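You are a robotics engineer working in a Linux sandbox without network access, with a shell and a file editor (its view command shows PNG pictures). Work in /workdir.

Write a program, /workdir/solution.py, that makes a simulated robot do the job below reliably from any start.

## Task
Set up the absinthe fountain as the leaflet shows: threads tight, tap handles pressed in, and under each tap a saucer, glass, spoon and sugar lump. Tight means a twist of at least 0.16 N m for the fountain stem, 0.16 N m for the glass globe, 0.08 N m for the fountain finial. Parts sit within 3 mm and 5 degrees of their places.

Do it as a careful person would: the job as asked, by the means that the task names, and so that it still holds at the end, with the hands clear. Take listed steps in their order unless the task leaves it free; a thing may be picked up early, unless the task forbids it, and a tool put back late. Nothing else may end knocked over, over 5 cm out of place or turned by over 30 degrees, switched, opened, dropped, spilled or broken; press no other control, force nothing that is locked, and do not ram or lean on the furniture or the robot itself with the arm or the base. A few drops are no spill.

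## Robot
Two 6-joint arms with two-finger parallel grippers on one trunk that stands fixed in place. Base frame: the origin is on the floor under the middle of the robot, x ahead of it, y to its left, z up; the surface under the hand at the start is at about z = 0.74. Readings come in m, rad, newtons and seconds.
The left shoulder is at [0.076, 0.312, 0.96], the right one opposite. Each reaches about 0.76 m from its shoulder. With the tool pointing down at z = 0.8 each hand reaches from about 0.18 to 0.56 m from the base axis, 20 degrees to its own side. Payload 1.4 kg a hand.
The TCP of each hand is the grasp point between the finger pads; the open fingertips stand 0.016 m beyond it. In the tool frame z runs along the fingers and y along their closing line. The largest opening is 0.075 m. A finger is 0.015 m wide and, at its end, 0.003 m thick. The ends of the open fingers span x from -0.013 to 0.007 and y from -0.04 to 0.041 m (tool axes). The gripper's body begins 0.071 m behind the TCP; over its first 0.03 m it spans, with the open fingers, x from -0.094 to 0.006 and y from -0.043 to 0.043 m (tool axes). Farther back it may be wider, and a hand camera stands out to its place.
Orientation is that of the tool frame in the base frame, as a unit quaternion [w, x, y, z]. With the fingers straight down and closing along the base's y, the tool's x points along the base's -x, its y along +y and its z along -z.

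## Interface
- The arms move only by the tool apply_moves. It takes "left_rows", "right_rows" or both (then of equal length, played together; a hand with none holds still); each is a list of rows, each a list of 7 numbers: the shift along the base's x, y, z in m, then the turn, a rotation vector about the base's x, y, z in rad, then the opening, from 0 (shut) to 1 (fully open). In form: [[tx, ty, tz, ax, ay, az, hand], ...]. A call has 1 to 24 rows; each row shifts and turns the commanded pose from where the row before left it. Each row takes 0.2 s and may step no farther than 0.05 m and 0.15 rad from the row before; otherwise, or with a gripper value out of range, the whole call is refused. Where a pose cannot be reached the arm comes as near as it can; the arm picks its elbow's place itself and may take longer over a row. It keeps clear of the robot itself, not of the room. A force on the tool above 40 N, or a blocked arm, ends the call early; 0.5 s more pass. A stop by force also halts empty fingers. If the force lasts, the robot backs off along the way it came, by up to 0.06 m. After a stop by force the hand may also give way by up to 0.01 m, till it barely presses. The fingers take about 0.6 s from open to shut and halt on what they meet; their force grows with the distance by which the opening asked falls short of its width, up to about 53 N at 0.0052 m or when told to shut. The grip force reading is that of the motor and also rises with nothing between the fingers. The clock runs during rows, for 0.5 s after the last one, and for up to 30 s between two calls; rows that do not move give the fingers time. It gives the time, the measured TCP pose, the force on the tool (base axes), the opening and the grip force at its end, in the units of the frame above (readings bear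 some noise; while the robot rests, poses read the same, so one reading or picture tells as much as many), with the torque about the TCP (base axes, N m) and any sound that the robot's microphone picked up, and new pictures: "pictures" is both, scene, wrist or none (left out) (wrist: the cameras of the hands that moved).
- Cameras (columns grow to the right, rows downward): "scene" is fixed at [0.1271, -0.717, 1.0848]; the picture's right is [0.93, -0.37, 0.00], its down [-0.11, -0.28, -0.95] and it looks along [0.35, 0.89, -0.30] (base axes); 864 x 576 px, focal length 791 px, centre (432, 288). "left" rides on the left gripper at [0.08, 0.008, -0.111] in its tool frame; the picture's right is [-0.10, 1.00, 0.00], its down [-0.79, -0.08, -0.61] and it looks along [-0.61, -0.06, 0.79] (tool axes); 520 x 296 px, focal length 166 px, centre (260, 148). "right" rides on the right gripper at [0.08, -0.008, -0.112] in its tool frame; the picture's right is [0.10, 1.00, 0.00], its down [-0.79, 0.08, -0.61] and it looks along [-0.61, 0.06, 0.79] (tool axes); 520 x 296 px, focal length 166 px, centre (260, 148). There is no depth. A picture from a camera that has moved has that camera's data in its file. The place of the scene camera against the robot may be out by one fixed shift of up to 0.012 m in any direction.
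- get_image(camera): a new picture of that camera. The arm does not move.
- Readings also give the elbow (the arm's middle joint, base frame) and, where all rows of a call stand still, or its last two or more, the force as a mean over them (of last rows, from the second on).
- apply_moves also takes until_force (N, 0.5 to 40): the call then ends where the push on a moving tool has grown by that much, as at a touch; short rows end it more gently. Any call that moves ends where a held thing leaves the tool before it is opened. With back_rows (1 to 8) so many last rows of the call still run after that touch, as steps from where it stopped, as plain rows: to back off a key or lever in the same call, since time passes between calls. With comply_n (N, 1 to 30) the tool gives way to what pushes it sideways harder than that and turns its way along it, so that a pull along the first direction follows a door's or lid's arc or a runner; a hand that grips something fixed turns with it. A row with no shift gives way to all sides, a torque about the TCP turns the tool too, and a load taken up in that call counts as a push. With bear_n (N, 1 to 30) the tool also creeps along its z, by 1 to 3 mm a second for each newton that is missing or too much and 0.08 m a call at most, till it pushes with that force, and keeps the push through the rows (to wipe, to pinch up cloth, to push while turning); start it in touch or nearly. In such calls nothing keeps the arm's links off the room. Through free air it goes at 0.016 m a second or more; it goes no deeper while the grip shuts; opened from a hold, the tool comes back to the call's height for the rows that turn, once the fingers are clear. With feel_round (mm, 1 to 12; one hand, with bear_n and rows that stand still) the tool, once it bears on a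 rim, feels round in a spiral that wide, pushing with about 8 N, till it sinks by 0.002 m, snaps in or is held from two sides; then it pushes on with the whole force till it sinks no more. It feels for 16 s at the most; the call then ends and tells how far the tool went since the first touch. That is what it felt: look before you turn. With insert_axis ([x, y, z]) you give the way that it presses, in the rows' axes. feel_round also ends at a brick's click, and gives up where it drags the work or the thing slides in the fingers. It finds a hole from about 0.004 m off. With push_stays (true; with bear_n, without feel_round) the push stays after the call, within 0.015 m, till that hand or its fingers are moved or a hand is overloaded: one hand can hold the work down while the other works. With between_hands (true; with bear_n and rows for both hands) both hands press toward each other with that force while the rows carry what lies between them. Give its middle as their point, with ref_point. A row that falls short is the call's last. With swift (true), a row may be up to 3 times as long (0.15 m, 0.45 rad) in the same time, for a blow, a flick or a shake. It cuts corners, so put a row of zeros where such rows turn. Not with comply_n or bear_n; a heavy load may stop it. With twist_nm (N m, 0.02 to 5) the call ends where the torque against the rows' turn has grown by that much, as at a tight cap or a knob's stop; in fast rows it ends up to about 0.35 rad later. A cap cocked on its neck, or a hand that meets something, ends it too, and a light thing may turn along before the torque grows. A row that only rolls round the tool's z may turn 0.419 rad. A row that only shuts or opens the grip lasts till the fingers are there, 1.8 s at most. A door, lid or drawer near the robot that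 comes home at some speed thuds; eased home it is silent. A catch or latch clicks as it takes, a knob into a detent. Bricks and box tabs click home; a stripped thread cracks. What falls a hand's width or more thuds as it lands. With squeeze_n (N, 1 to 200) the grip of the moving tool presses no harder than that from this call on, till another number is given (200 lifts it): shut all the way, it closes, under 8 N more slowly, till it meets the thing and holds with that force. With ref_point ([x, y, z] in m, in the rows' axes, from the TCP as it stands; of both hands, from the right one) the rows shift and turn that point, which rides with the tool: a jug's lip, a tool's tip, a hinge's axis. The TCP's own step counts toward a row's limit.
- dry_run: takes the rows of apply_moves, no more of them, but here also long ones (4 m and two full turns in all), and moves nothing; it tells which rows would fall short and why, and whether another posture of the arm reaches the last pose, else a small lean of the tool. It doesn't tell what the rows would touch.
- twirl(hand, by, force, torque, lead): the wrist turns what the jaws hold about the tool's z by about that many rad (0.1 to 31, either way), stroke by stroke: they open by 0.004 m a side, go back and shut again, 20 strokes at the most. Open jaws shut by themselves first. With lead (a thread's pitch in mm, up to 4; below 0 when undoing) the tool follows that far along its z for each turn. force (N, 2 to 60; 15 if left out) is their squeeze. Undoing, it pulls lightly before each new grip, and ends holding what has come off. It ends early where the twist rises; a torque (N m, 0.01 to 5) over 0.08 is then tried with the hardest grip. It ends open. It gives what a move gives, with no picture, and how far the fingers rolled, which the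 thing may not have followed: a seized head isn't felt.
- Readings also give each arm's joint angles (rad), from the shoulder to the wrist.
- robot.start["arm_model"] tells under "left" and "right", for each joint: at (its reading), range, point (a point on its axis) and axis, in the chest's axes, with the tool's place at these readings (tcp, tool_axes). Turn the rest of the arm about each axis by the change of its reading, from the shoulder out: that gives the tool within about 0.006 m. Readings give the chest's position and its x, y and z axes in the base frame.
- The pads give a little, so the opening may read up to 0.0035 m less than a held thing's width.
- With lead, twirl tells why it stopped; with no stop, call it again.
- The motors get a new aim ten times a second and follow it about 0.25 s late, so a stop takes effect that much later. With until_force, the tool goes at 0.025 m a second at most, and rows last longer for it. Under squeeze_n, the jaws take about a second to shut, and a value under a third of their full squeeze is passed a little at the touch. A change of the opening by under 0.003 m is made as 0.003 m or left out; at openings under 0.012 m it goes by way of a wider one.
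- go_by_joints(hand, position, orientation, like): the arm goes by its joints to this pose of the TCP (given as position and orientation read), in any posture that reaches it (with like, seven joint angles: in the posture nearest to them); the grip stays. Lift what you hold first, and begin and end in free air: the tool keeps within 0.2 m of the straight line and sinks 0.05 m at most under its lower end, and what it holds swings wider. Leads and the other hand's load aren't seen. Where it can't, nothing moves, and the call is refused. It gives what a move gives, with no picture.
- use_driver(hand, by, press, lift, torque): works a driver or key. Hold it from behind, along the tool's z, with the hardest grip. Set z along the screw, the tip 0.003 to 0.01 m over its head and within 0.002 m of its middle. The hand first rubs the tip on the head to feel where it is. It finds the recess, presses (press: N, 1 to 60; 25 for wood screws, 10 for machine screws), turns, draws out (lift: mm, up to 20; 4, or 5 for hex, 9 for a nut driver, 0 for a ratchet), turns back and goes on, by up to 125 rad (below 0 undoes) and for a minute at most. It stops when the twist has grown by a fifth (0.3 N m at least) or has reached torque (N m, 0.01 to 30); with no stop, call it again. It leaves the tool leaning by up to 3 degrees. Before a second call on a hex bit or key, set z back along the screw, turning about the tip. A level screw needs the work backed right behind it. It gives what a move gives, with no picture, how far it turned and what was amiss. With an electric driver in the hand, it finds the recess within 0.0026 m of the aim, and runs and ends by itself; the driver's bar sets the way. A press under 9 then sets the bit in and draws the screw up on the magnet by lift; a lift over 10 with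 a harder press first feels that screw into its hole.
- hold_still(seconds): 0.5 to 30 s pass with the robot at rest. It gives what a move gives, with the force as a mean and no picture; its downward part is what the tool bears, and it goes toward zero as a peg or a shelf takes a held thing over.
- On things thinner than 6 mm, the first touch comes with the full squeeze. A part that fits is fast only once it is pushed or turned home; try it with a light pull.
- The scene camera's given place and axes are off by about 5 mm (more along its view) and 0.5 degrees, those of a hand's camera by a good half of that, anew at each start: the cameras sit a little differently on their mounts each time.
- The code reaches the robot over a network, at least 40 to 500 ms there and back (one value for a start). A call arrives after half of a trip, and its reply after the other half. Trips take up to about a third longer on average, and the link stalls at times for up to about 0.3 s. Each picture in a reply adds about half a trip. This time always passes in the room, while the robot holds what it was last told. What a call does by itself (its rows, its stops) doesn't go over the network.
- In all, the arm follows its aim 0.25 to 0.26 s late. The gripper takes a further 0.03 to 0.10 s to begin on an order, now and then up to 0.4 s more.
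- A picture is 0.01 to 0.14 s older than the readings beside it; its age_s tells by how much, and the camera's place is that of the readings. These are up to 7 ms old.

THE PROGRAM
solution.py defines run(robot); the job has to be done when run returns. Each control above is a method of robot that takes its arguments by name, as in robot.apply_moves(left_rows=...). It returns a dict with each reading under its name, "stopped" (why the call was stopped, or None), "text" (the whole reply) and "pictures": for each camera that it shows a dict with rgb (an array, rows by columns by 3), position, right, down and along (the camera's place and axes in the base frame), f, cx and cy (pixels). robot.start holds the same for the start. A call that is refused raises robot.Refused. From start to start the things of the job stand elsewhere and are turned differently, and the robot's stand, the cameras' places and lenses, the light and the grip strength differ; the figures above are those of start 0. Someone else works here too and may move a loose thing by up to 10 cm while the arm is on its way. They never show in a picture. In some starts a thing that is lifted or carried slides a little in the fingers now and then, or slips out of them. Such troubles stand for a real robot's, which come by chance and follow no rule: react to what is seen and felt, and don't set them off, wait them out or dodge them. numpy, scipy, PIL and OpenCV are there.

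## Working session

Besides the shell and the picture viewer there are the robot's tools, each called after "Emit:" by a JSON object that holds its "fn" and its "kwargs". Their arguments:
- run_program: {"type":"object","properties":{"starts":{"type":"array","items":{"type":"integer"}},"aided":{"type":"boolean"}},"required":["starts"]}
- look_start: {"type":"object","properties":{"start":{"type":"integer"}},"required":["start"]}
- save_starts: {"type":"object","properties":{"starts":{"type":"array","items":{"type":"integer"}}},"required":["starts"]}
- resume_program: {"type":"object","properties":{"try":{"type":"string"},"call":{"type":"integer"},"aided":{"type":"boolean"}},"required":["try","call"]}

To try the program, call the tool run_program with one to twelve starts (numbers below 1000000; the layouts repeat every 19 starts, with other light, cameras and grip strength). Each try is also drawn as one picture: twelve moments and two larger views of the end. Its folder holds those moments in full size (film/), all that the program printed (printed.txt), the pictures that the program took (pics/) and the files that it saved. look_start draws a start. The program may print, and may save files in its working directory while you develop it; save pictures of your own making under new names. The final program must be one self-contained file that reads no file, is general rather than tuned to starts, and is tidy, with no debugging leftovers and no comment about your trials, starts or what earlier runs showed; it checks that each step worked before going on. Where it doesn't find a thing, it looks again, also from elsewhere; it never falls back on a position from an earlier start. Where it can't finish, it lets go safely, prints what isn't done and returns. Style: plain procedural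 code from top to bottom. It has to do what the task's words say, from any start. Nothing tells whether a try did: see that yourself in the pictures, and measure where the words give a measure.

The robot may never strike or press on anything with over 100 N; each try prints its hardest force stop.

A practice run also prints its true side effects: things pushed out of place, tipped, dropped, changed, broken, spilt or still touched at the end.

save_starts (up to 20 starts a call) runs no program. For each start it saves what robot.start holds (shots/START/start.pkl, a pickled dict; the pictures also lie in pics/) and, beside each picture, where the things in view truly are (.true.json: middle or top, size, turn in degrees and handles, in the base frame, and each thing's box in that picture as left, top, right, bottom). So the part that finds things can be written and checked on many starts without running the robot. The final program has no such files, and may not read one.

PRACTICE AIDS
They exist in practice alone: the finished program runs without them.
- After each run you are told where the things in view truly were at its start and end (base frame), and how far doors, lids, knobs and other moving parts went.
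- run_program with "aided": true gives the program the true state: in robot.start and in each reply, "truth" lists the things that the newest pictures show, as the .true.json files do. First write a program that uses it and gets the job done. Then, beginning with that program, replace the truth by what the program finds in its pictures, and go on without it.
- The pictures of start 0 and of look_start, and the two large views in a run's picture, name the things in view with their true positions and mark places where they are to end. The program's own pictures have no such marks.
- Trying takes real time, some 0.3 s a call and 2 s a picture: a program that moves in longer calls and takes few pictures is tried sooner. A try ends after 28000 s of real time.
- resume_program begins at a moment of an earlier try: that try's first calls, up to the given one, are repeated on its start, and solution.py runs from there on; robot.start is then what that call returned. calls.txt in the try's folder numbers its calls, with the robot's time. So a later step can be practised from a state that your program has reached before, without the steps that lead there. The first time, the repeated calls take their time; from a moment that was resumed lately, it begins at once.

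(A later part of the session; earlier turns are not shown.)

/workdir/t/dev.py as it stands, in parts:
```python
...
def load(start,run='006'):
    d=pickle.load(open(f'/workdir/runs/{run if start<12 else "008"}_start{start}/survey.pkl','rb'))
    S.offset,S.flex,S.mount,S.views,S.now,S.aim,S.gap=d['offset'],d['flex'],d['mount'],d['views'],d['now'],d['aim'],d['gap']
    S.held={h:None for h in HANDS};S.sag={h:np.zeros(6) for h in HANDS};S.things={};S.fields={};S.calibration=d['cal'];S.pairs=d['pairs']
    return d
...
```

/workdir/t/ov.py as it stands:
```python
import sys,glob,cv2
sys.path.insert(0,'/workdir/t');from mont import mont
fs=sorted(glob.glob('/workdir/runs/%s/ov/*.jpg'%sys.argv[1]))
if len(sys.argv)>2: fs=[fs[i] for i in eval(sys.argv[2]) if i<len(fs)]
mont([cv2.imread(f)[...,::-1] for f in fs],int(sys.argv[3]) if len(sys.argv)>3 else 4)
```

View /workdir/t/a.png

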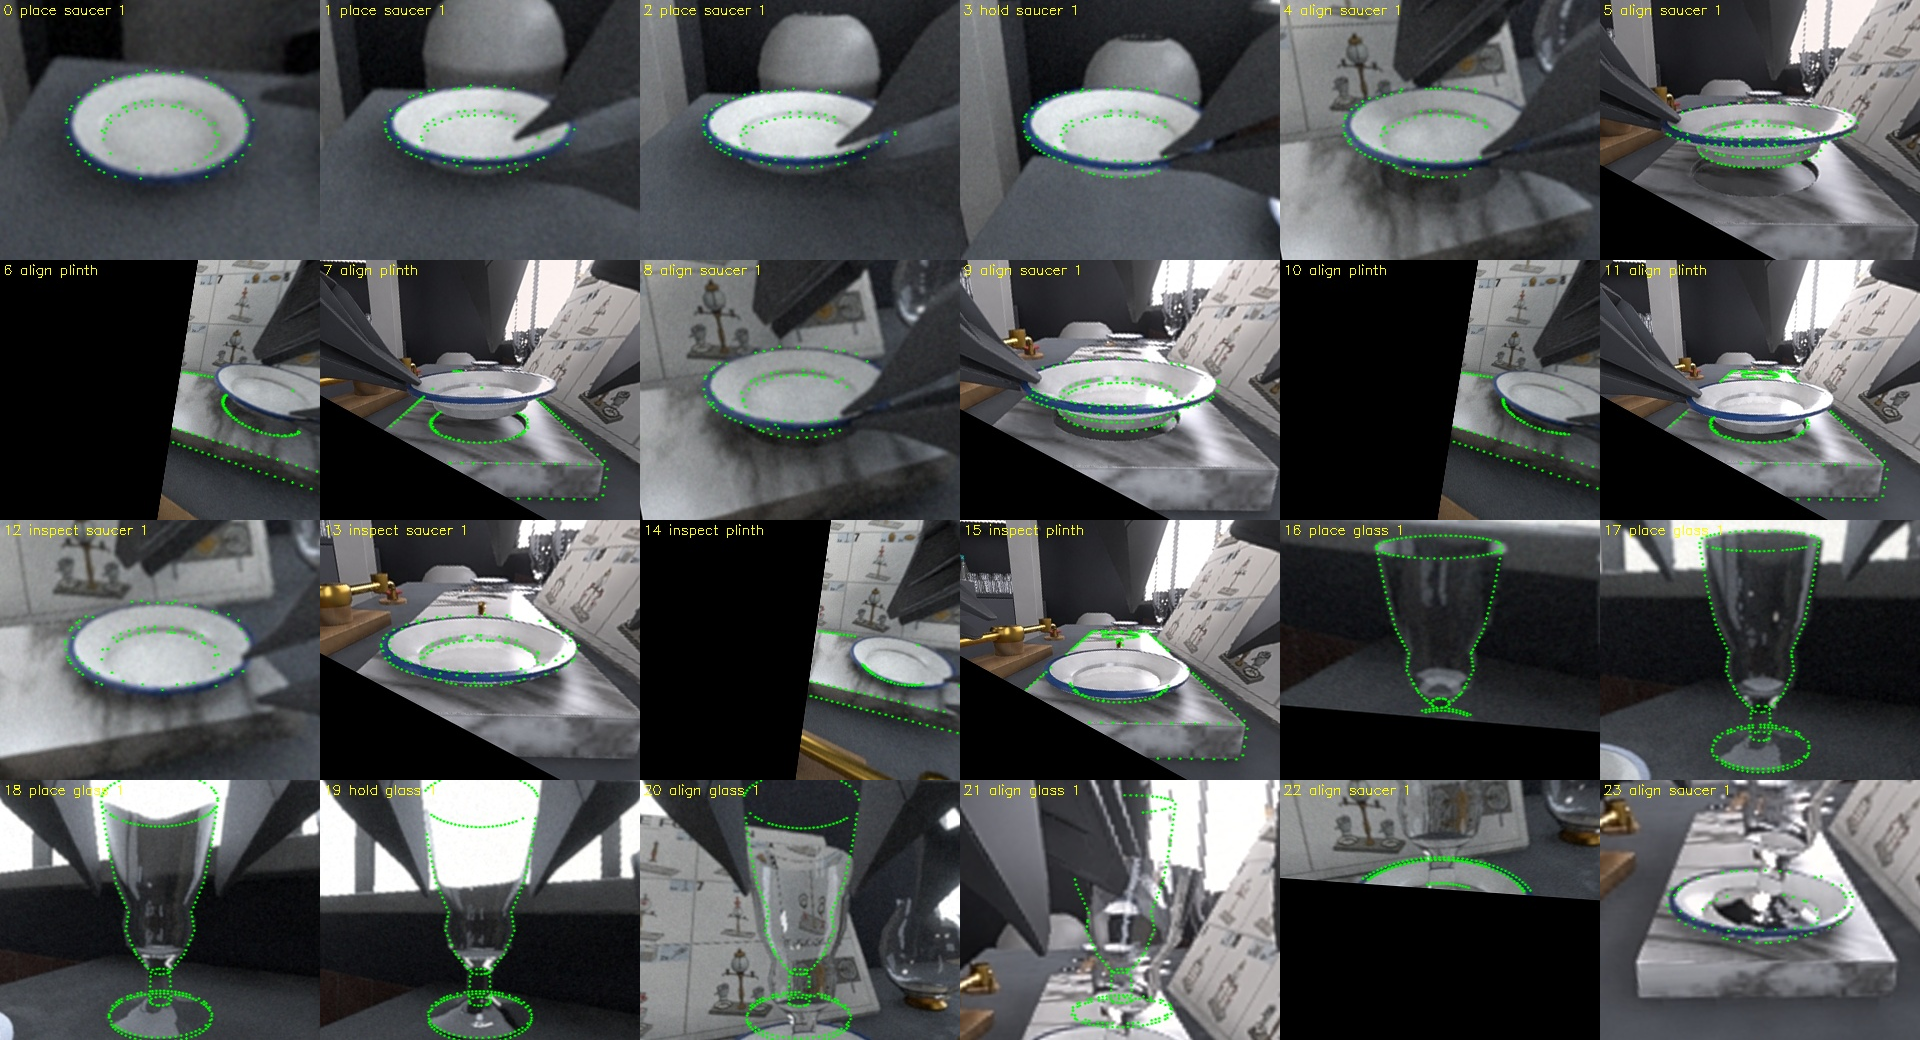

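```bash
cd /workdir; cat > t/cl.py <<'E'
import pickle,sys,glob,numpy as np
np.set_printoptions(precision=1,suppress=True,linewidth=200)
C=pickle.load(open(glob.glob('/workdir/runs/%s*/calls.pkl'%sys.argv[1])[0],'rb'));a,b=int(sys.argv[2]),int(sys.argv[3])
for n,name,k,o,aim in C:
    if a<=n<=b and name!='get_image':
        h='left' if 'left_rows' in k else 'right'
        print(n,'%.0f'%o['clock'],h[0],len(k.get(h+'_rows',[])),np.array(o[h+'_position'])*1000,'gap %.1f grip %.0f'%(o[h+'_finger_gap']*1000,o[h+'_grip_force']),np.array(o[h+'_force']),o[h+'_moment'],o['stopped'] or '')
E
python3 t/cl.py 024 64 96; python3 t/ov.py 024_start3 "[19,20,24,21,25,28,29]" 4
```

```text
64 100 l 2 [602.1 680.3 831.7] gap 74.9 grip 0 [ 1.3  1.2 -0.3] [0.04, 0.01, 0.0] 
65 101 l 2 [601.2 680.6 830.2] gap 74.9 grip 0 [ 1.   0.8 -0.6] [-0.02, -0.04, 0.01] 
66 103 l 3 [601.4 680.5 830.1] gap 64.8 grip 17 [-0.2 -0.6  0. ] [0.01, -0.01, 0.04] 
67 105 l 8 [602.1 681.6 863.6] gap 64.8 grip 17 [ 2.5  2.3 -3.1] [-0.01, 0.01, -0.01] 
68 106 l 1 [601.9 681.1 863.1] gap 64.8 grip 17 [ 0.8  0.  -2.4] [-0.01, 0.01, -0.02] 
70 111 l 16 [ 523.   456.5 1004.5] gap 67.0 grip 20 [-0.2 -0.3 -3. ] [0.01, -0.03, -0.02] 
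71 115 l 16 [438.9 155.8 882.5] gap 66.7 grip 20 [ 1.3 -0.4 -1.1] [-0.04, -0.01, 0.03] 
72 120 r 21 [435.6  22.7 866.6] gap 74.9 grip 0 [-1.1 -0.6 -0.3] [0.02, 0.0, -0.04] 
73 121 r 1 [435.7  22.6 866.7] gap 74.9 grip 0 [-0.3 -0.6  1.5] [-0.03, 0.03, -0.01] 
76 123 l 2 [436.1 155.4 883.1] gap 66.7 grip 20 [ 1.3 -0.2 -2. ] [0.0, -0.04, 0.03] 
77 124 l 2 [433.6 156.1 883.4] gap 66.7 grip 20 [ 0.7 -0.7 -0.6] [-0.02, -0.07, 0.0] 
78 126 l 5 [442.9 152.  881.3] gap 66.7 grip 19 [-0.4  0.6  3.2] [0.03, 0.03, 0.03] 
79 127 l 2 [442.  152.8 880.6] gap 66.7 grip 19 [-0.6  0.1  5.5] [0.0, -0.02, -0.01] 
80 128 l 2 [442.2 153.5 879.9] gap 66.7 grip 19 [-0.3 -1.4  6.4] [0.0, -0.05, -0.01] 
81 130 l 2 [442.6 152.5 879.3] gap 66.7 grip 19 [-0.7 -0.1  7.5] [-0.03, -0.13, -0.01] 
82 131 l 2 [441.9 153.4 878. ] gap 66.7 grip 18 [-0.2  0.5  8.7] [-0.08, -0.18, 0.01] 
83 132 l 2 [442.9 152.8 881.8] gap 66.5 grip 18 [0.8 0.4 3.4] [0.05, 0.02, -0.01] stopped in row 2 (left hand): the arm was blocked; the commanded pose is now the measured one
84 134 l 2 [443.3 152.4 880.9] gap 66.5 grip 19 [-0.9  0.7  3.1] [-0.03, -0.04, -0.01] 
85 135 l 2 [445.  152.9 880.2] gap 66.5 grip 18 [-0.8 -0.2  4.4] [-0.05, -0.01, -0.01] 
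88 137 l 2 [438.7 155.8 880.6] gap 66.5 grip 18 [ 0.9 -0.9  3.2] [-0.06, -0.08, -0.01] 
89 138 l 2 [432.7 158.2 880.4] gap 66.5 grip 18 [0.3 0.1 3.3] [-0.04, -0.13, -0.02] 
90 139 l 2 [433.1 158.7 880.7] gap 66.5 grip 18 [-0.1 -0.4  1.1] [-0.06, -0.12, -0.03] 
91 141 l 6 [443.  155.8 878.8] gap 66.2 grip 17 [-0.4 -0.5  7.1] [-0.02, -0.08, 0.0] 
92 142 l 2 [445.9 155.2 876.9] gap 66.2 grip 17 [-0.7  0.   8.8] [-0.09, -0.06, -0.03] 
93 143 l 2 [444.5 155.5 875.4] gap 66.2 grip 16 [-0.5  0.9 10. ] [-0.11, -0.14, -0.02] 
94 145 l 2 [383.6 182.8 797.7] gap 49.0 grip 0 [-0.1 -0.8  1.5] [0.02, 0.04, 0.0] stopped in row 2 (left hand): the held thing left the tool; the commanded pose is now the measured one
95 146 l 2 [396.3 173.6 816.8] gap 21.1 grip 0 [-0.6  1.3  1.4] [0.04, 0.04, -0.05] 
96 148 l 2 [412.3 165.1 844.5] gap 0.0 grip 2 [-0.7  1.1 -1.5] [-0.03, -0.01, -0.01] 
```

View /workdir/t/a.png

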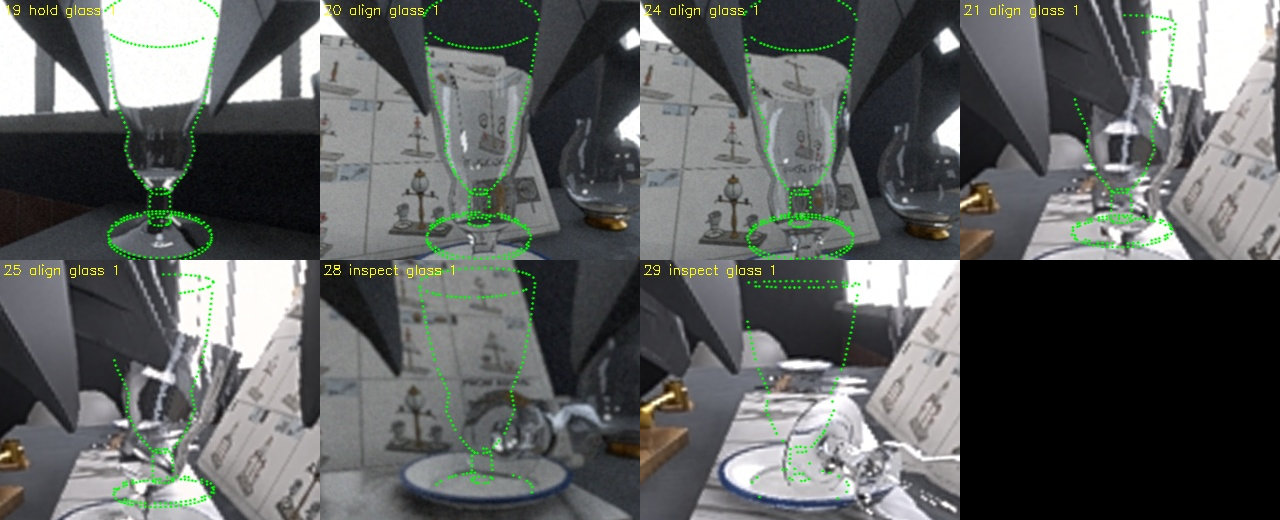

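```bash
cd /workdir; wc -l src/*.py t/*.py; cat src/head.py src/kin.py
```

```text
   134 src/arm.py
   120 src/calib.py
   251 src/find.py
   242 src/grip.py
   227 src/handle.py
    14 src/head.py
    34 src/job.py
   102 src/kin.py
    93 src/look.py
    87 src/parts.py
   203 src/plan.py
    34 src/seats.py
   192 src/sight.py
   162 src/solid.py
    46 src/survey.py
    13 t/an1.py
    39 t/an2.py
    15 t/an3.py
     7 t/an4.py
    13 t/an5.py
    12 t/an6.py
    20 t/an7.py
    16 t/c1.py
    71 t/c2.py
     7 t/cl.py
    58 t/design.py
    86 t/dev.py
    73 t/e10.py
    43 t/ex1.py
    44 t/ex2.py
    52 t/ex3.py
     6 t/ex4.py
    51 t/ex5.py
     9 t/f0.py
     8 t/f1.py
    30 t/f2.py
     9 t/f3.py
    25 t/g1.py
    16 t/g2.py
    12 t/g3.py
     8 t/g4.py
    62 t/h.py
     9 t/h1.py
    12 t/h2.py
    17 t/k0.py
    23 t/k1.py
    30 t/m1.py
    14 t/m2.py
    57 t/m3.py
    23 t/m4.py
     7 t/m5.py
    11 t/m6.py
     4 t/mk.py
    10 t/mont.py
     5 t/ov.py
     9 t/q1.py
    11 t/q2.py
    13 t/q3.py
    11 t/q4.py
    83 t/sfm.py
    15 t/tr.py
    12 t/v1.py
     5 t/v10.py
    10 t/v11.py
     6 t/v12.py
    16 t/v2.py
    17 t/v3.py
    21 t/v4.py
     6 t/v5.py
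     7 t/v6.py
    14 t/v7.py
     8 t/v8.py
    23 t/v9.py
    29 t/x10.py
    35 t/x11.py
    12 t/x12.py
    14 t/x13.py
    11 t/x14.py
     7 t/x15.py
  3363 total
"""Sets up the absinthe fountain with two arms, guided by the hand cameras."""
from itertools import product
from types import SimpleNamespace as Bag

import cv2
import numpy as np
from scipy import linalg, ndimage, sparse
from scipy.spatial import ConvexHull
from scipy.spatial.transform import Rotation

cv2.setNumThreads(1)
rad = np.radians
norm = np.linalg.norm
rng = np.random.default_rng(0)
HANDS = ("left", "right")
SIDE = {"left": 1.0, "right": -1.0}
JOINTS = [0, 1, 3, 4, 5, 6]
Q_LOW = np.array([-2.583, -1.535, 0.035, -1.535, 0.035, -2.059])
Q_HIGH = np.array([3.019, 2.059, 3.054, 1.535, 3.106, 2.059])
SHOULDER_Z = 0.96
UPPER, FORE_X, FORE_Z, WRIST, PALM, CRANK = 0.264, 0.245, 0.06, 0.074, 0.1663, 0.044
EX, EY, EZ = np.eye(3)


def unit(v):
    v = np.asarray(v, float)
    return v / np.maximum(np.linalg.norm(v, axis=-1, keepdims=True), 1e-12)


def rot(v):
    return Rotation.from_rotvec(v).as_matrix()


def rotvec(R):
    return Rotation.from_matrix(R).as_rotvec()


def pose(R=np.eye(3), p=(0, 0, 0)):
    R, p = np.asarray(R, float), np.asarray(p, float)
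    T = np.zeros(np.broadcast_shapes(R.shape[:-2], p.shape[:-1]) + (4, 4))
    T[..., :3, :3], T[..., :3, 3], T[..., 3, 3] = R, p, 1
    return T


def inv(T):
    Rt = np.swapaxes(T[..., :3, :3], -1, -2)
    return pose(Rt, -(Rt @ T[..., :3, 3:])[..., 0])


def carry(T, pts):
    return np.asarray(pts) @ np.swapaxes(T[..., :3, :3], -1, -2) + T[..., None, :3, 3] if np.ndim(pts) > 1 else (T[..., :3, :3] @ pts) + T[..., :3, 3]


def turn_about(point, turn):
    R = rot(turn)
    return pose(R, point - R @ point)


def axis_turn(k, a):
    c, s = np.cos(a), np.sin(a)
    R = np.zeros(np.shape(a) + (3, 3))
    i, j = (k + 1) % 3, (k + 2) % 3
    R[..., k, k], R[..., i, i], R[..., j, j], R[..., i, j], R[..., j, i] = 1, c, c, -s, s
    return R


def links(hand, q):
    """Frames of the turret, upper arm, forearm, wrist, wrist yaw and tool for joint angles q."""
    q, s = np.asarray(q, float), SIDE[hand]
    A = pose(axis_turn(2, -s * q[..., 0]), (0.06, 0.3 * s, SHOULDER_Z))
    B = A @ pose(axis_turn(1, q[..., 1]), (0.02, 0, 0))
    C = B @ pose(axis_turn(1, q[..., 2] - np.pi / 2), (0, 0, UPPER))
    D = C @ pose(axis_turn(1, q[..., 3]), (FORE_X, 0, FORE_Z))
    E = D @ pose(axis_turn(2, s * (q[..., 4] - np.pi / 2)), (WRIST, 0, 0))
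    F = E @ pose(axis_turn(0, -s * q[..., 5])) @ pose([[0, 0, 1], [0, 1, 0], [-1, 0, 0]], (PALM, 0, -CRANK))
    return A, B, C, D, E, F


def fk(hand, q):
    return links(hand, q)[5]


def ik(hand, T):
    """Joint angles for tool poses, and by how much (rad) they stay inside the limits."""
    s = SIDE[hand]
    x, z = T[..., :3, 0], T[..., :3, 2]
    w = T[..., :3, 3] - PALM * z - CRANK * x - (0.06, 0.3 * s, SHOULDER_Z)
    yaw = np.arctan2(w[..., 1], w[..., 0])
    c, n = np.cos(yaw), np.sin(yaw)
    zr, zl = c * z[..., 0] + n * z[..., 1], c * z[..., 1] - n * z[..., 0]
    swing, pitch = np.arcsin(np.clip(zl, -1, 1)), np.arctan2(-z[..., 2], zr)
    pitch = np.where(pitch < -2.0, pitch + 2 * np.pi, pitch)
    r = np.hypot(w[..., 0], w[..., 1]) - 0.02 - WRIST * np.cos(pitch)
    h = w[..., 2] + WRIST * np.sin(pitch)
    fore = np.hypot(FORE_X, FORE_Z)
    bend = (r * r + h * h - UPPER ** 2 - fore ** 2) / (2 * UPPER * fore)
    elbow = np.arccos(np.clip(bend, -1, 1))
    q2 = np.arctan2(r, h) - np.arctan2(fore * np.sin(elbow), UPPER + fore * np.cos(elbow))
    q3 = elbow + np.arctan2(FORE_Z, FORE_X)
    E = axis_turn(2, yaw) @ axis_turn(1, pitch) @ axis_turn(2, swing)
    local = (np.swapaxes(E, -1, -2) @ x[..., None])[..., 0]
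    roll = np.arctan2(local[..., 1], -local[..., 2])
    q = np.stack([-s * yaw, q2, q3, pitch - q2 - q3 + np.pi / 2, np.pi / 2 + s * swing, -s * roll], -1)
    room = np.minimum(q - Q_LOW, Q_HIGH - q).min(-1)
    return q, np.minimum(room, np.where(bend < 1, elbow, (1 - bend) * 10))


def tool_frame(z, y):
    z = unit(z)
    x = unit(np.cross(y, z))
    return np.stack([x, np.cross(z, x), np.broadcast_to(z, x.shape)], -1)


def aim(azimuth, pitch, roll=0.0):
    """Tool orientation pointing along an azimuth, pitched below the level; roll 0 has the camera underneath."""
    return axis_turn(2, azimuth) @ axis_turn(1, np.asarray(pitch) + np.pi / 2) @ axis_turn(2, roll)
```

```bash
cd /workdir; cat src/solid.py src/parts.py
```

```text
STRIDES = np.linspace(0, 1, 20)[1:] ** 1.5


def at(x=0, y=0, z=0, turn=(0, 0, 0)):
    """A pose from mm and a rotation vector in degrees."""
    return pose(rot(rad(turn)), np.array([x, y, z]) / 1000)


def lathe(profile, material, place=np.eye(4), solid=True, inside_from=99):
    """A solid of revolution from its outline, given as (radius, height) in mm, counterclockwise.

    Its links are pairs of surface points with their normals; a contour crosses those that turn away from the eye.
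    The stretches of the outline from inside_from on show no contour.
    """
    outline = np.array(profile, float) / 1000
    ends = np.roll(outline, -1, 0)
    low, top, cell = np.array([0, outline[:, 1].min() - 0.006]), outline.max(0), 0.0004
    grid = np.stack(np.meshgrid(*[np.arange(a, b + 0.006, cell) for a, b in zip(low, top)], indexing="ij"), -1)
    distance, inside = np.full(grid.shape[:2], np.inf), np.zeros(grid.shape[:2], bool)
    spacing = np.clip(top[0] / 9, 0.0012, 0.0035)
    normals = unit(ends - outline)[:, ::-1] * (1, -1)
    rings = []
    for k, (a, b) in enumerate(zip(outline, ends)):
        if a[1] != b[1]:
            inside ^= ((a[1] > grid[..., 1]) != (b[1] > grid[..., 1])) & (
                grid[..., 0] < a[0] + (grid[..., 1] - a[1]) * (b[0] - a[0]) / (b[1] - a[1]))
        if a[0] + b[0] > 0:
            along = np.clip((grid - a) @ (b - a) / ((b - a) @ (b - a)), 0, 1)
            distance = np.minimum(distance, norm(grid - a - along[..., None] * (b - a), axis=-1))
            first, last = [unit(normals[k] + n * (n @ normals[k] > 0.8)) for n in (normals[k - 1], normals[(k + 1) % len(normals)])]
            if k < inside_from:
                rings.append(np.linspace(np.r_[a, first], np.r_[b, last], int(norm(b - a) / spacing) + 2))
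    rings = np.concatenate(rings + [rings[0][:1]] * int(outline[:, 0].min() > 0 and inside_from > len(outline)))
    turn = np.linspace(0, 2 * np.pi, int(2 * np.pi * top[0] / spacing) + 7)
    c, s = np.cos(turn)[:, None], np.sin(turn)[:, None]
    r, z, nr, nz = rings.T
    mesh = np.stack([r * c, r * s, z + 0 * c, nr * c, nr * s, nz + 0 * c], -1)
    links = np.concatenate([np.concatenate([mesh[1:, :-1], mesh[1:, 1:]], -1).reshape(-1, 12),
                            np.concatenate([mesh[:-1], mesh[1:]], -1).reshape(-1, 12)])
    links = links[(norm(links[:, :6] - links[:, 6:], axis=1) > 1e-6) & (norm(links[:, :2], axis=1) > 1e-4)]
    return Bag(planes=None, place=place, material=material, solid=solid, links=links, skin=mesh[1:].reshape(-1, 6),
               table=np.float32(np.where(inside, -distance, distance)), low=low, cell=cell,
               box=np.array([[-top[0], -top[0], outline[:, 1].min()], [top[0], top[0], top[1]]]))


def hull(corners, material, place=np.eye(4), solid=True):
    """A convex solid from its corners in mm."""
    corners = np.array(corners, float) / 1000
    body = ConvexHull(corners)
    spacing = np.clip(np.ptp(corners, axis=0).max() / 60, 0.0015, 0.02)
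    links, skin = [], []
    for k, (face, neighbours) in enumerate(zip(body.simplices, body.neighbors)):
        normal = body.equations[k, :3]
        for corner, neighbour in enumerate(neighbours):
            a, b = corners[np.delete(face, corner)]
            if neighbour > k and normal @ body.equations[neighbour, :3] < 0.9999:
                count = int(norm(b - a) / spacing) + 1
                links += [np.r_[p, normal, p, body.equations[neighbour, :3]] for p in a + np.outer(np.arange(count) + 0.5, b - a) / count]
        count = int(norm(np.cross(*(corners[face[1:]] - corners[face[0]]))) / (3 * spacing) ** 2) + 1
        skin.append(np.c_[rng.dirichlet(np.ones(3), count) @ corners[face], np.tile(normal, (count, 1))])
    links = np.array(links)
    return Bag(planes=np.unique(body.equations.round(6), axis=0), place=place, material=material, solid=solid, links=links,
               skin=np.concatenate(skin + [np.c_[links[:, :3], unit(links[:, 3:6] + links[:, 9:])]]),
               box=np.array([corners.min(0), corners.max(0)]))


def slab(outline, bottom, top, material, place=np.eye(4)):
    return hull([(x, y, z) for x, y in outline for z in (bottom, top)], material, place)


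def block(low, high, material, place=np.eye(4)):
    return slab([(x, y) for x in (low[0], high[0]) for y in (low[1], high[1])], low[2], high[2], material, place)


def rod(radius, bottom, top, material, place=np.eye(4), solid=True):
    return lathe([(0, bottom), (radius, bottom), (radius, top), (0, top)], material, place, solid)


def piece_distance(piece, p):
    if piece.planes is not None:
        outside = np.sqrt(np.maximum(np.maximum(piece.box[0] - p, p - piece.box[1]), 0) ** 2 @ np.ones(3))
        inside = (piece.planes[:, :3] @ p.T + piece.planes[:, 3:]).max(0)
        return np.where(outside > 0, np.maximum(outside, inside), inside)
    r, z = np.sqrt(p[:, 0] ** 2 + p[:, 1] ** 2) / piece.cell, (p[:, 2] - piece.low[1]) / piece.cell
    i, j = np.minimum(r, len(piece.table) - 1), np.clip(z, 0, piece.table.shape[1] - 1)
    near, beyond = piece.table[(i + 0.5).astype(int), (j + 0.5).astype(int)], np.sqrt((r - i) ** 2 + (z - j) ** 2) * piece.cell
    return np.where(beyond > 0, np.sqrt(beyond * (beyond + 0.012) + near ** 2), near)


def pieces_distance(pieces, points):
    return np.min([piece_distance(p, (points - p.place[:3, 3]) @ p.place[:3, :3]) for p in pieces if p.solid] + [np.ones(len(points))], 0)


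def thinned(points, spacing):
    """Indices that keep one of the points in each cell of a grid."""
    cells = np.floor(points / spacing).astype(np.int64)
    return np.unique(cells @ 10007 ** np.arange(points.shape[1]), return_index=True)[1]


def shape(*pieces, **traits):
    """Joins pieces; what lies buried in another piece is left out of the links and the skin."""
    links, skins, materials, paints = [], [], [], []
    for piece in pieces:
        R, rest = piece.place[:3, :3], [p for p in pieces if p is not piece]
        alike = [p for p in rest if p.material == piece.material]
        own = (piece.links.reshape(-1, 3) @ R.T).reshape(-1, 4, 3) + np.outer((1, 0, 1, 0), piece.place[:3, 3])
        lean = 0.0005 * (own[:, 1] - own[:, 3])
        kept = (pieces_distance(rest, own[:, 0]) > -0.0004) & (
            np.minimum(pieces_distance(alike, own[:, 0] + lean), pieces_distance(alike, own[:, 0] - lean)) > -0.0002)
        links.append(own[kept])
        materials += [piece.material] * kept.sum()
        skin = np.c_[carry(piece.place, piece.skin[:, :3]), piece.skin[:, 3:] @ R.T]
        skins.append(skin[(pieces_distance(rest, skin[:, :3] + 0.001 * skin[:, 3:]) > 0) & piece.solid])
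        paints += [piece.material] * len(skins[-1])
    links, skin = np.concatenate(links), np.concatenate(skins)
    box = np.array([f(np.r_[links[:, 0], skin[:, :3]], 0) for f in (np.min, np.max)])
    size = norm(box[1] - box[0]) / 2
    few = thinned(skin[:, :3], np.clip(size / 9, 0.003, 0.008))
    crease = (norm(links[:, 0] - links[:, 2], axis=1) < 1e-6) & ((links[:, 1] * links[:, 3]).sum(1) < 0.85)
    tangents = np.concatenate([links[:, 1::2], -(links[:, ::2] * links[:, 1::2]).sum(2, keepdims=True)], 2)
    return Bag(pieces=pieces, links=np.float32(links), tangents=np.float32(tangents.transpose(1, 2, 0)).copy(), crease=crease, materials=np.array(materials), skin=skin[few, :3],
               normals=skin[few, 3:], paints=np.array(paints)[few], centre=box.mean(0), size=size,
               corners=np.stack(np.meshgrid(*box.T), -1).reshape(-1, 3), **traits)


def opaque(form, place, slack=0.0004):
    """The pieces of a shape that can hide something, each with its place and by how much it counts as thinner."""
    return [(piece, place @ piece.place, slack) for piece in form.pieces if piece.solid and piece.material != GLASS]


def blocked(screens, points, eye):
    """Which of the points some opaque pieces hide from the eye."""
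    result = np.zeros(len(points), bool)
    for piece, frame, slack in screens:
        p, way = ((points - frame[:3, 3]) @ frame[:3, :3]).T, ((eye - points) @ frame[:3, :3]).T + 1e-12
        if piece.planes is None:
            a, b = (piece.box[0, :, None] + slack - p) / way, (piece.box[1, :, None] - slack - p) / way
            enter, leave = np.minimum(a, b).max(0, initial=0), np.maximum(a, b).min(0, initial=1)
        else:
            slope = piece.planes[:, :3] @ way
            cuts = -(piece.planes[:, :3] @ p + piece.planes[:, 3:] + slack) / slope
            enter, leave = np.where(slope < 0, cuts, 0).max(0, initial=0), np.where(slope >= 0, cuts, 1).min(0, initial=1)
        hit = np.nonzero((enter < leave) & ~result)[0]
        if piece.planes is None and len(hit):
            steps = enter[hit, None] + (leave - enter)[hit, None] * STRIDES
            inner = piece_distance(piece, (p[:, hit, None] + steps * way[:, hit, None]).reshape(3, -1).T)
            hit = hit[inner.reshape(steps.shape).min(1) < -slack]
        result[hit] = True
    return result


def contour(form, place, eye):
    """Points on the edges that an eye sees of a shape: their outward normals, materials, and which are on an outline."""
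    local = (eye - place[:3, 3]) @ place[:3, :3]
    a, b = np.float32([*local, 1]) @ form.tangents
    outline = (a > 0) != (b > 0)
    found = np.nonzero(outline | form.crease & ((a > 0) | (form.materials == GLASS)))[0]
    (p, n, q, m), a, b, outline = form.links[found].transpose(1, 0, 2), a[found], b[found], outline[found]
    share = np.where(outline, a / np.where(outline, a - b, 1), 0)[:, None]
    points = p + share * (q - p)
    normals = np.where(outline[:, None], n + share * (m - n), np.cross(np.cross(n, m), local - points))
    return carry(place, points), unit(normals) @ place[:3, :3].T, form.materials[found], outline
GOLD, STEEL, GLASS, WHITE, WOOD, RED, BLUE, BLACK, GREY = range(9)
ALONG_X = (0, 90, 0)
FINGER_CORNERS = [(x, y, z) for z, back, thick in ((16, -9, 3), (-40, -60, 19), (-52, -94, 24), (-68, -94, 24))
                  for x in (6, back) for y in (0, thick)]
FINGERS = {side: shape(hull(np.multiply(FINGER_CORNERS, (1, side, 1)), GREY)) for side in (1, -1)}
HAND_BODY = shape(block((-94, -45, -100), (4, 45, -66), GREY), rod(32, -170, -100, GREY, at(-44)))


def hand_parts(opening):
    return [(form, at(y=500 * side * opening)) for side, form in FINGERS.items()] + [(HAND_BODY, np.eye(4))]


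def tap(side):
    turn = at(turn=(0, 0, 90 - 90 * side))
    return [rod(4.9, 15, 79, GOLD, turn @ at(z=9.2, turn=ALONG_X)),
            lathe([(0, 0), (7.4, 0), (9.3, 3), (9.3, 22.4), (5.8, 22.4), (4.8, 21.4), (4.8, 8), (0, 8)], GOLD, turn @ at(86)),
            rod(3, 93, 111, GOLD, turn @ at(z=9.5, turn=ALONG_X)),
            rod(3, -1, 11, GOLD, turn @ at(111, 0, 9.2, (0, 135, 0))),
            rod(3, -11.8, 3, GOLD, turn @ at(118))]


def edgeless(piece):
    piece.links = piece.links[:0]
    return piece


def part(*pieces, folds=0, mass=0.0, balance=None, rests=((0, 0, 0),)):
    """A kind of thing, upright as it is assembled.

    Folds counts its like turns about the upright (0: round), and balance is the height of its centre of weight in mm.
    Rests are the ways it lies on the table, each a tilt and a spin in degrees and the height of its support in mm.
    """
    form = shape(*pieces, folds=folds, mass=mass, rests=[])
    form.weight_at = form.skin.mean(0) if balance is None else balance / 1000 * EZ
    for tilt, spin, height in rests:
        turned = at(turn=(0, tilt, 0)) @ at(turn=(0, 0, spin))
        low = carry(turned, form.links[:, 0])[:, 2].min()
        form.rests.append(pose(p=np.r_[-carry(turned, form.centre)[:2], height / 1000 - low]) @ turned)
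    return form


SHAPES = {
    "leaflet": part(block((0, -210, 0), (2, 210, 304), WHITE, at(z=1, turn=(0, 30, 0))),
                    edgeless(block((2, -210, 0), (192, 210, 1), GREY)),
                    edgeless(hull([(x, y, z) for x, z in ((4, 0), (124, 208), (192, 0)) for y in (-126, 126)], GREY)), folds=1),
    "plinth": part(block((-175, -62.5, 0), (175, 62.5, 20), WHITE),
                   lathe([(0, 20), (3.7, 20), (3.7, 30.5), (2.9, 31.5), (2.9, 33), (0, 33)], GOLD),
                   *[lathe([(36.2, 17), (37.2, 17), (37.2, 20), (36.2, 20)], STEEL, at(x), solid=False) for x in (-117.5, 117.5)],
                   folds=2),
    "stem": part(lathe([(4.4, 0), (22.9, 0), (22.9, 5), (15.7, 10), (10.9, 18), (8.9, 30), (9.2, 50), (13.4, 70), (15.5, 90),
                        (13.3, 110), (9.9, 135), (8.5, 160), (8.3, 190), (14.4, 200), (14.4, 210), (4.2, 210), (4.2, 237), (3, 240),
                        (0, 240), (0, 14), (4.4, 14)], GOLD), mass=0.46, balance=96, rests=((0, 0, 0), (92.4, 0, 0))),
    "bar": part(lathe([(5.2, 0), (15.5, 0), (17.8, 3.5), (17.8, 15), (16.3, 18.4), (5.2, 18.4)], GOLD), *tap(1), *tap(-1),
                folds=2, mass=0.19, rests=((0, 0, 19.7),)),
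    "bar stand": part(block((-60, -23.5, 0), (60, 23.5, 15.3), WOOD), rod(15.8, 15.3, 31.5, WOOD), folds=2),
    "washer": part(lathe([(5.4, 0), (15.9, 0), (15.9, 3), (5.4, 3)], RED), mass=0.003, rests=((0, 0, 16), (0, 0, 0))),
    "washer stand": part(lathe([(0, 0), (21.8, 0), (21.8, 6), (8.7, 6), (8.7, 16), (4, 16), (4, 23), (0, 23)], WOOD)),
    "globe": part(lathe([(5, 0), (25, 0), (25, 4), (21, 7), (29, 16), (0, 16), (0, 12), (5, 12)], GOLD),
                  lathe([(29, 16), (42, 30), (52.5, 52), (55, 72), (50.5, 98), (40.5, 116), (31, 129), (33, 140), (30, 140),
                         (28, 128), (47, 98), (52, 70), (39, 31), (28, 20)], GLASS, inside_from=8),
                  mass=0.43, balance=52, rests=((0, 0, 0), (66, 0, 0))),
    "handle": part(lathe([(0, 0), (3.7, 0), (4.5, 1), (4.5, 13.7), (7.9, 13.7), (7.9, 17), (0, 17)], GOLD),
                   block((-10.8, -2.7, 17), (10.8, 2.7, 35), BLACK), folds=2, mass=0.015, rests=((105, 90, 0), (0, 0, 4.3))),
    "holder": part(block((-51.5, -20, 0), (51.5, 20, 18), WOOD), folds=2),
    "guard": part(lathe([(0, 0), (25, 0), (25, 3), (2.9, 4.5), (2.9, 101), (6.7, 101), (6.7, 112.6), (0, 112.6)], STEEL), mass=0.06),
    "lid": part(lathe([(0, 0), (27.8, 0), (27.8, 7.6), (36.2, 7.6), (36.2, 15.6), (28, 21.5), (14, 26.6), (2.2, 28), (2.2, 36.6),
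                       (0, 36.6)], GOLD), mass=0.14),
    "finial": part(lathe([(2.4, 0), (9.1, 0), (9.1, 3.2), (6.6, 7), (10.8, 12.2), (10.8, 22.5), (4.7, 30), (0, 33), (0, 10),
                          (2.4, 10)], GOLD), mass=0.04, rests=((90, 0, 0), (0, 0, 0))),
    "saucer": part(lathe([(0, 0), (34.5, 0), (35.5, 5), (50, 15.6), (48.6, 17.8), (33.5, 7.5), (32.5, 4.3), (0, 4.3)], WHITE),
                   lathe([(50, 15.6), (52.3, 15.6), (52.3, 18.2), (48.6, 18.2)], BLUE), mass=0.12),
    "glass": part(lathe([(0, 0), (30.5, 0), (30.5, 2), (6.5, 7), (5.8, 25), (14.5, 36), (20.6, 50), (18.8, 61), (26, 78),
                         (30.5, 100), (34, 124.5), (32, 124.5), (24, 78), (17, 50), (0, 38)], GLASS, inside_from=11), mass=0.21),
    "spoon": part(slab([(47.5, 0), (19.7, 21), (-27.4, 21), (-42.7, 4.6), (-42.7, -4.6), (-27.4, -21), (19.7, -21)], 0, 2, STEEL),
                  slab([(-40, 4.6), (-108, 6.6), (-111.3, 3), (-111.3, -3), (-108, -6.6), (-40, -4.6)], 0, 2, STEEL),
                  folds=1, mass=0.025, rests=((0, 0, 12), (0, 0, 0))),
    "rack": part(block((40, -75, 0), (50, 75, 12), WOOD), block((-50, -75, 0), (-40, 75, 12), WOOD),
                 block((-42, -8, 0), (42, 8, 4), WOOD), folds=2),
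    "sugar": part(block((-7.8, -7.8, 0), (7.8, 7.8, 16), WHITE), folds=4, mass=0.004, rests=((0, 0, 4), (0, 0, 0))),
    "dish": part(lathe([(0, 0), (34.4, 0), (39, 7.5), (37, 8.2), (32.6, 4), (0, 4)], STEEL)),
}
SHAPES["crowned lid"] = part(*SHAPES["lid"].pieces, Bag(**{**vars(SHAPES["finial"].pieces[0]), "place": at(z=28)}), mass=0.18)
BALL = part(lathe([(56 * np.sin(a), 56 - 56 * np.cos(a)) for a in np.linspace(0, np.pi, 13)], GLASS), rests=((0, 0, 0), (0, 0, 13)))
TABLE_HALF = np.array([0.25, 0.6])
TABLE = shape(block((-250, -600, -30), (250, 600, 0), GREY))
SURROUNDINGS = shape(block((-250, -1300, -300), (250, 600, 0), GREY), block((252, -1500, -300), (600, 1500, 900), GREY),
                     block((218, -1500, 70), (260, 1500, 115), GREY), block((-250, -1300, 0), (250, -680, 200), GREY))
```

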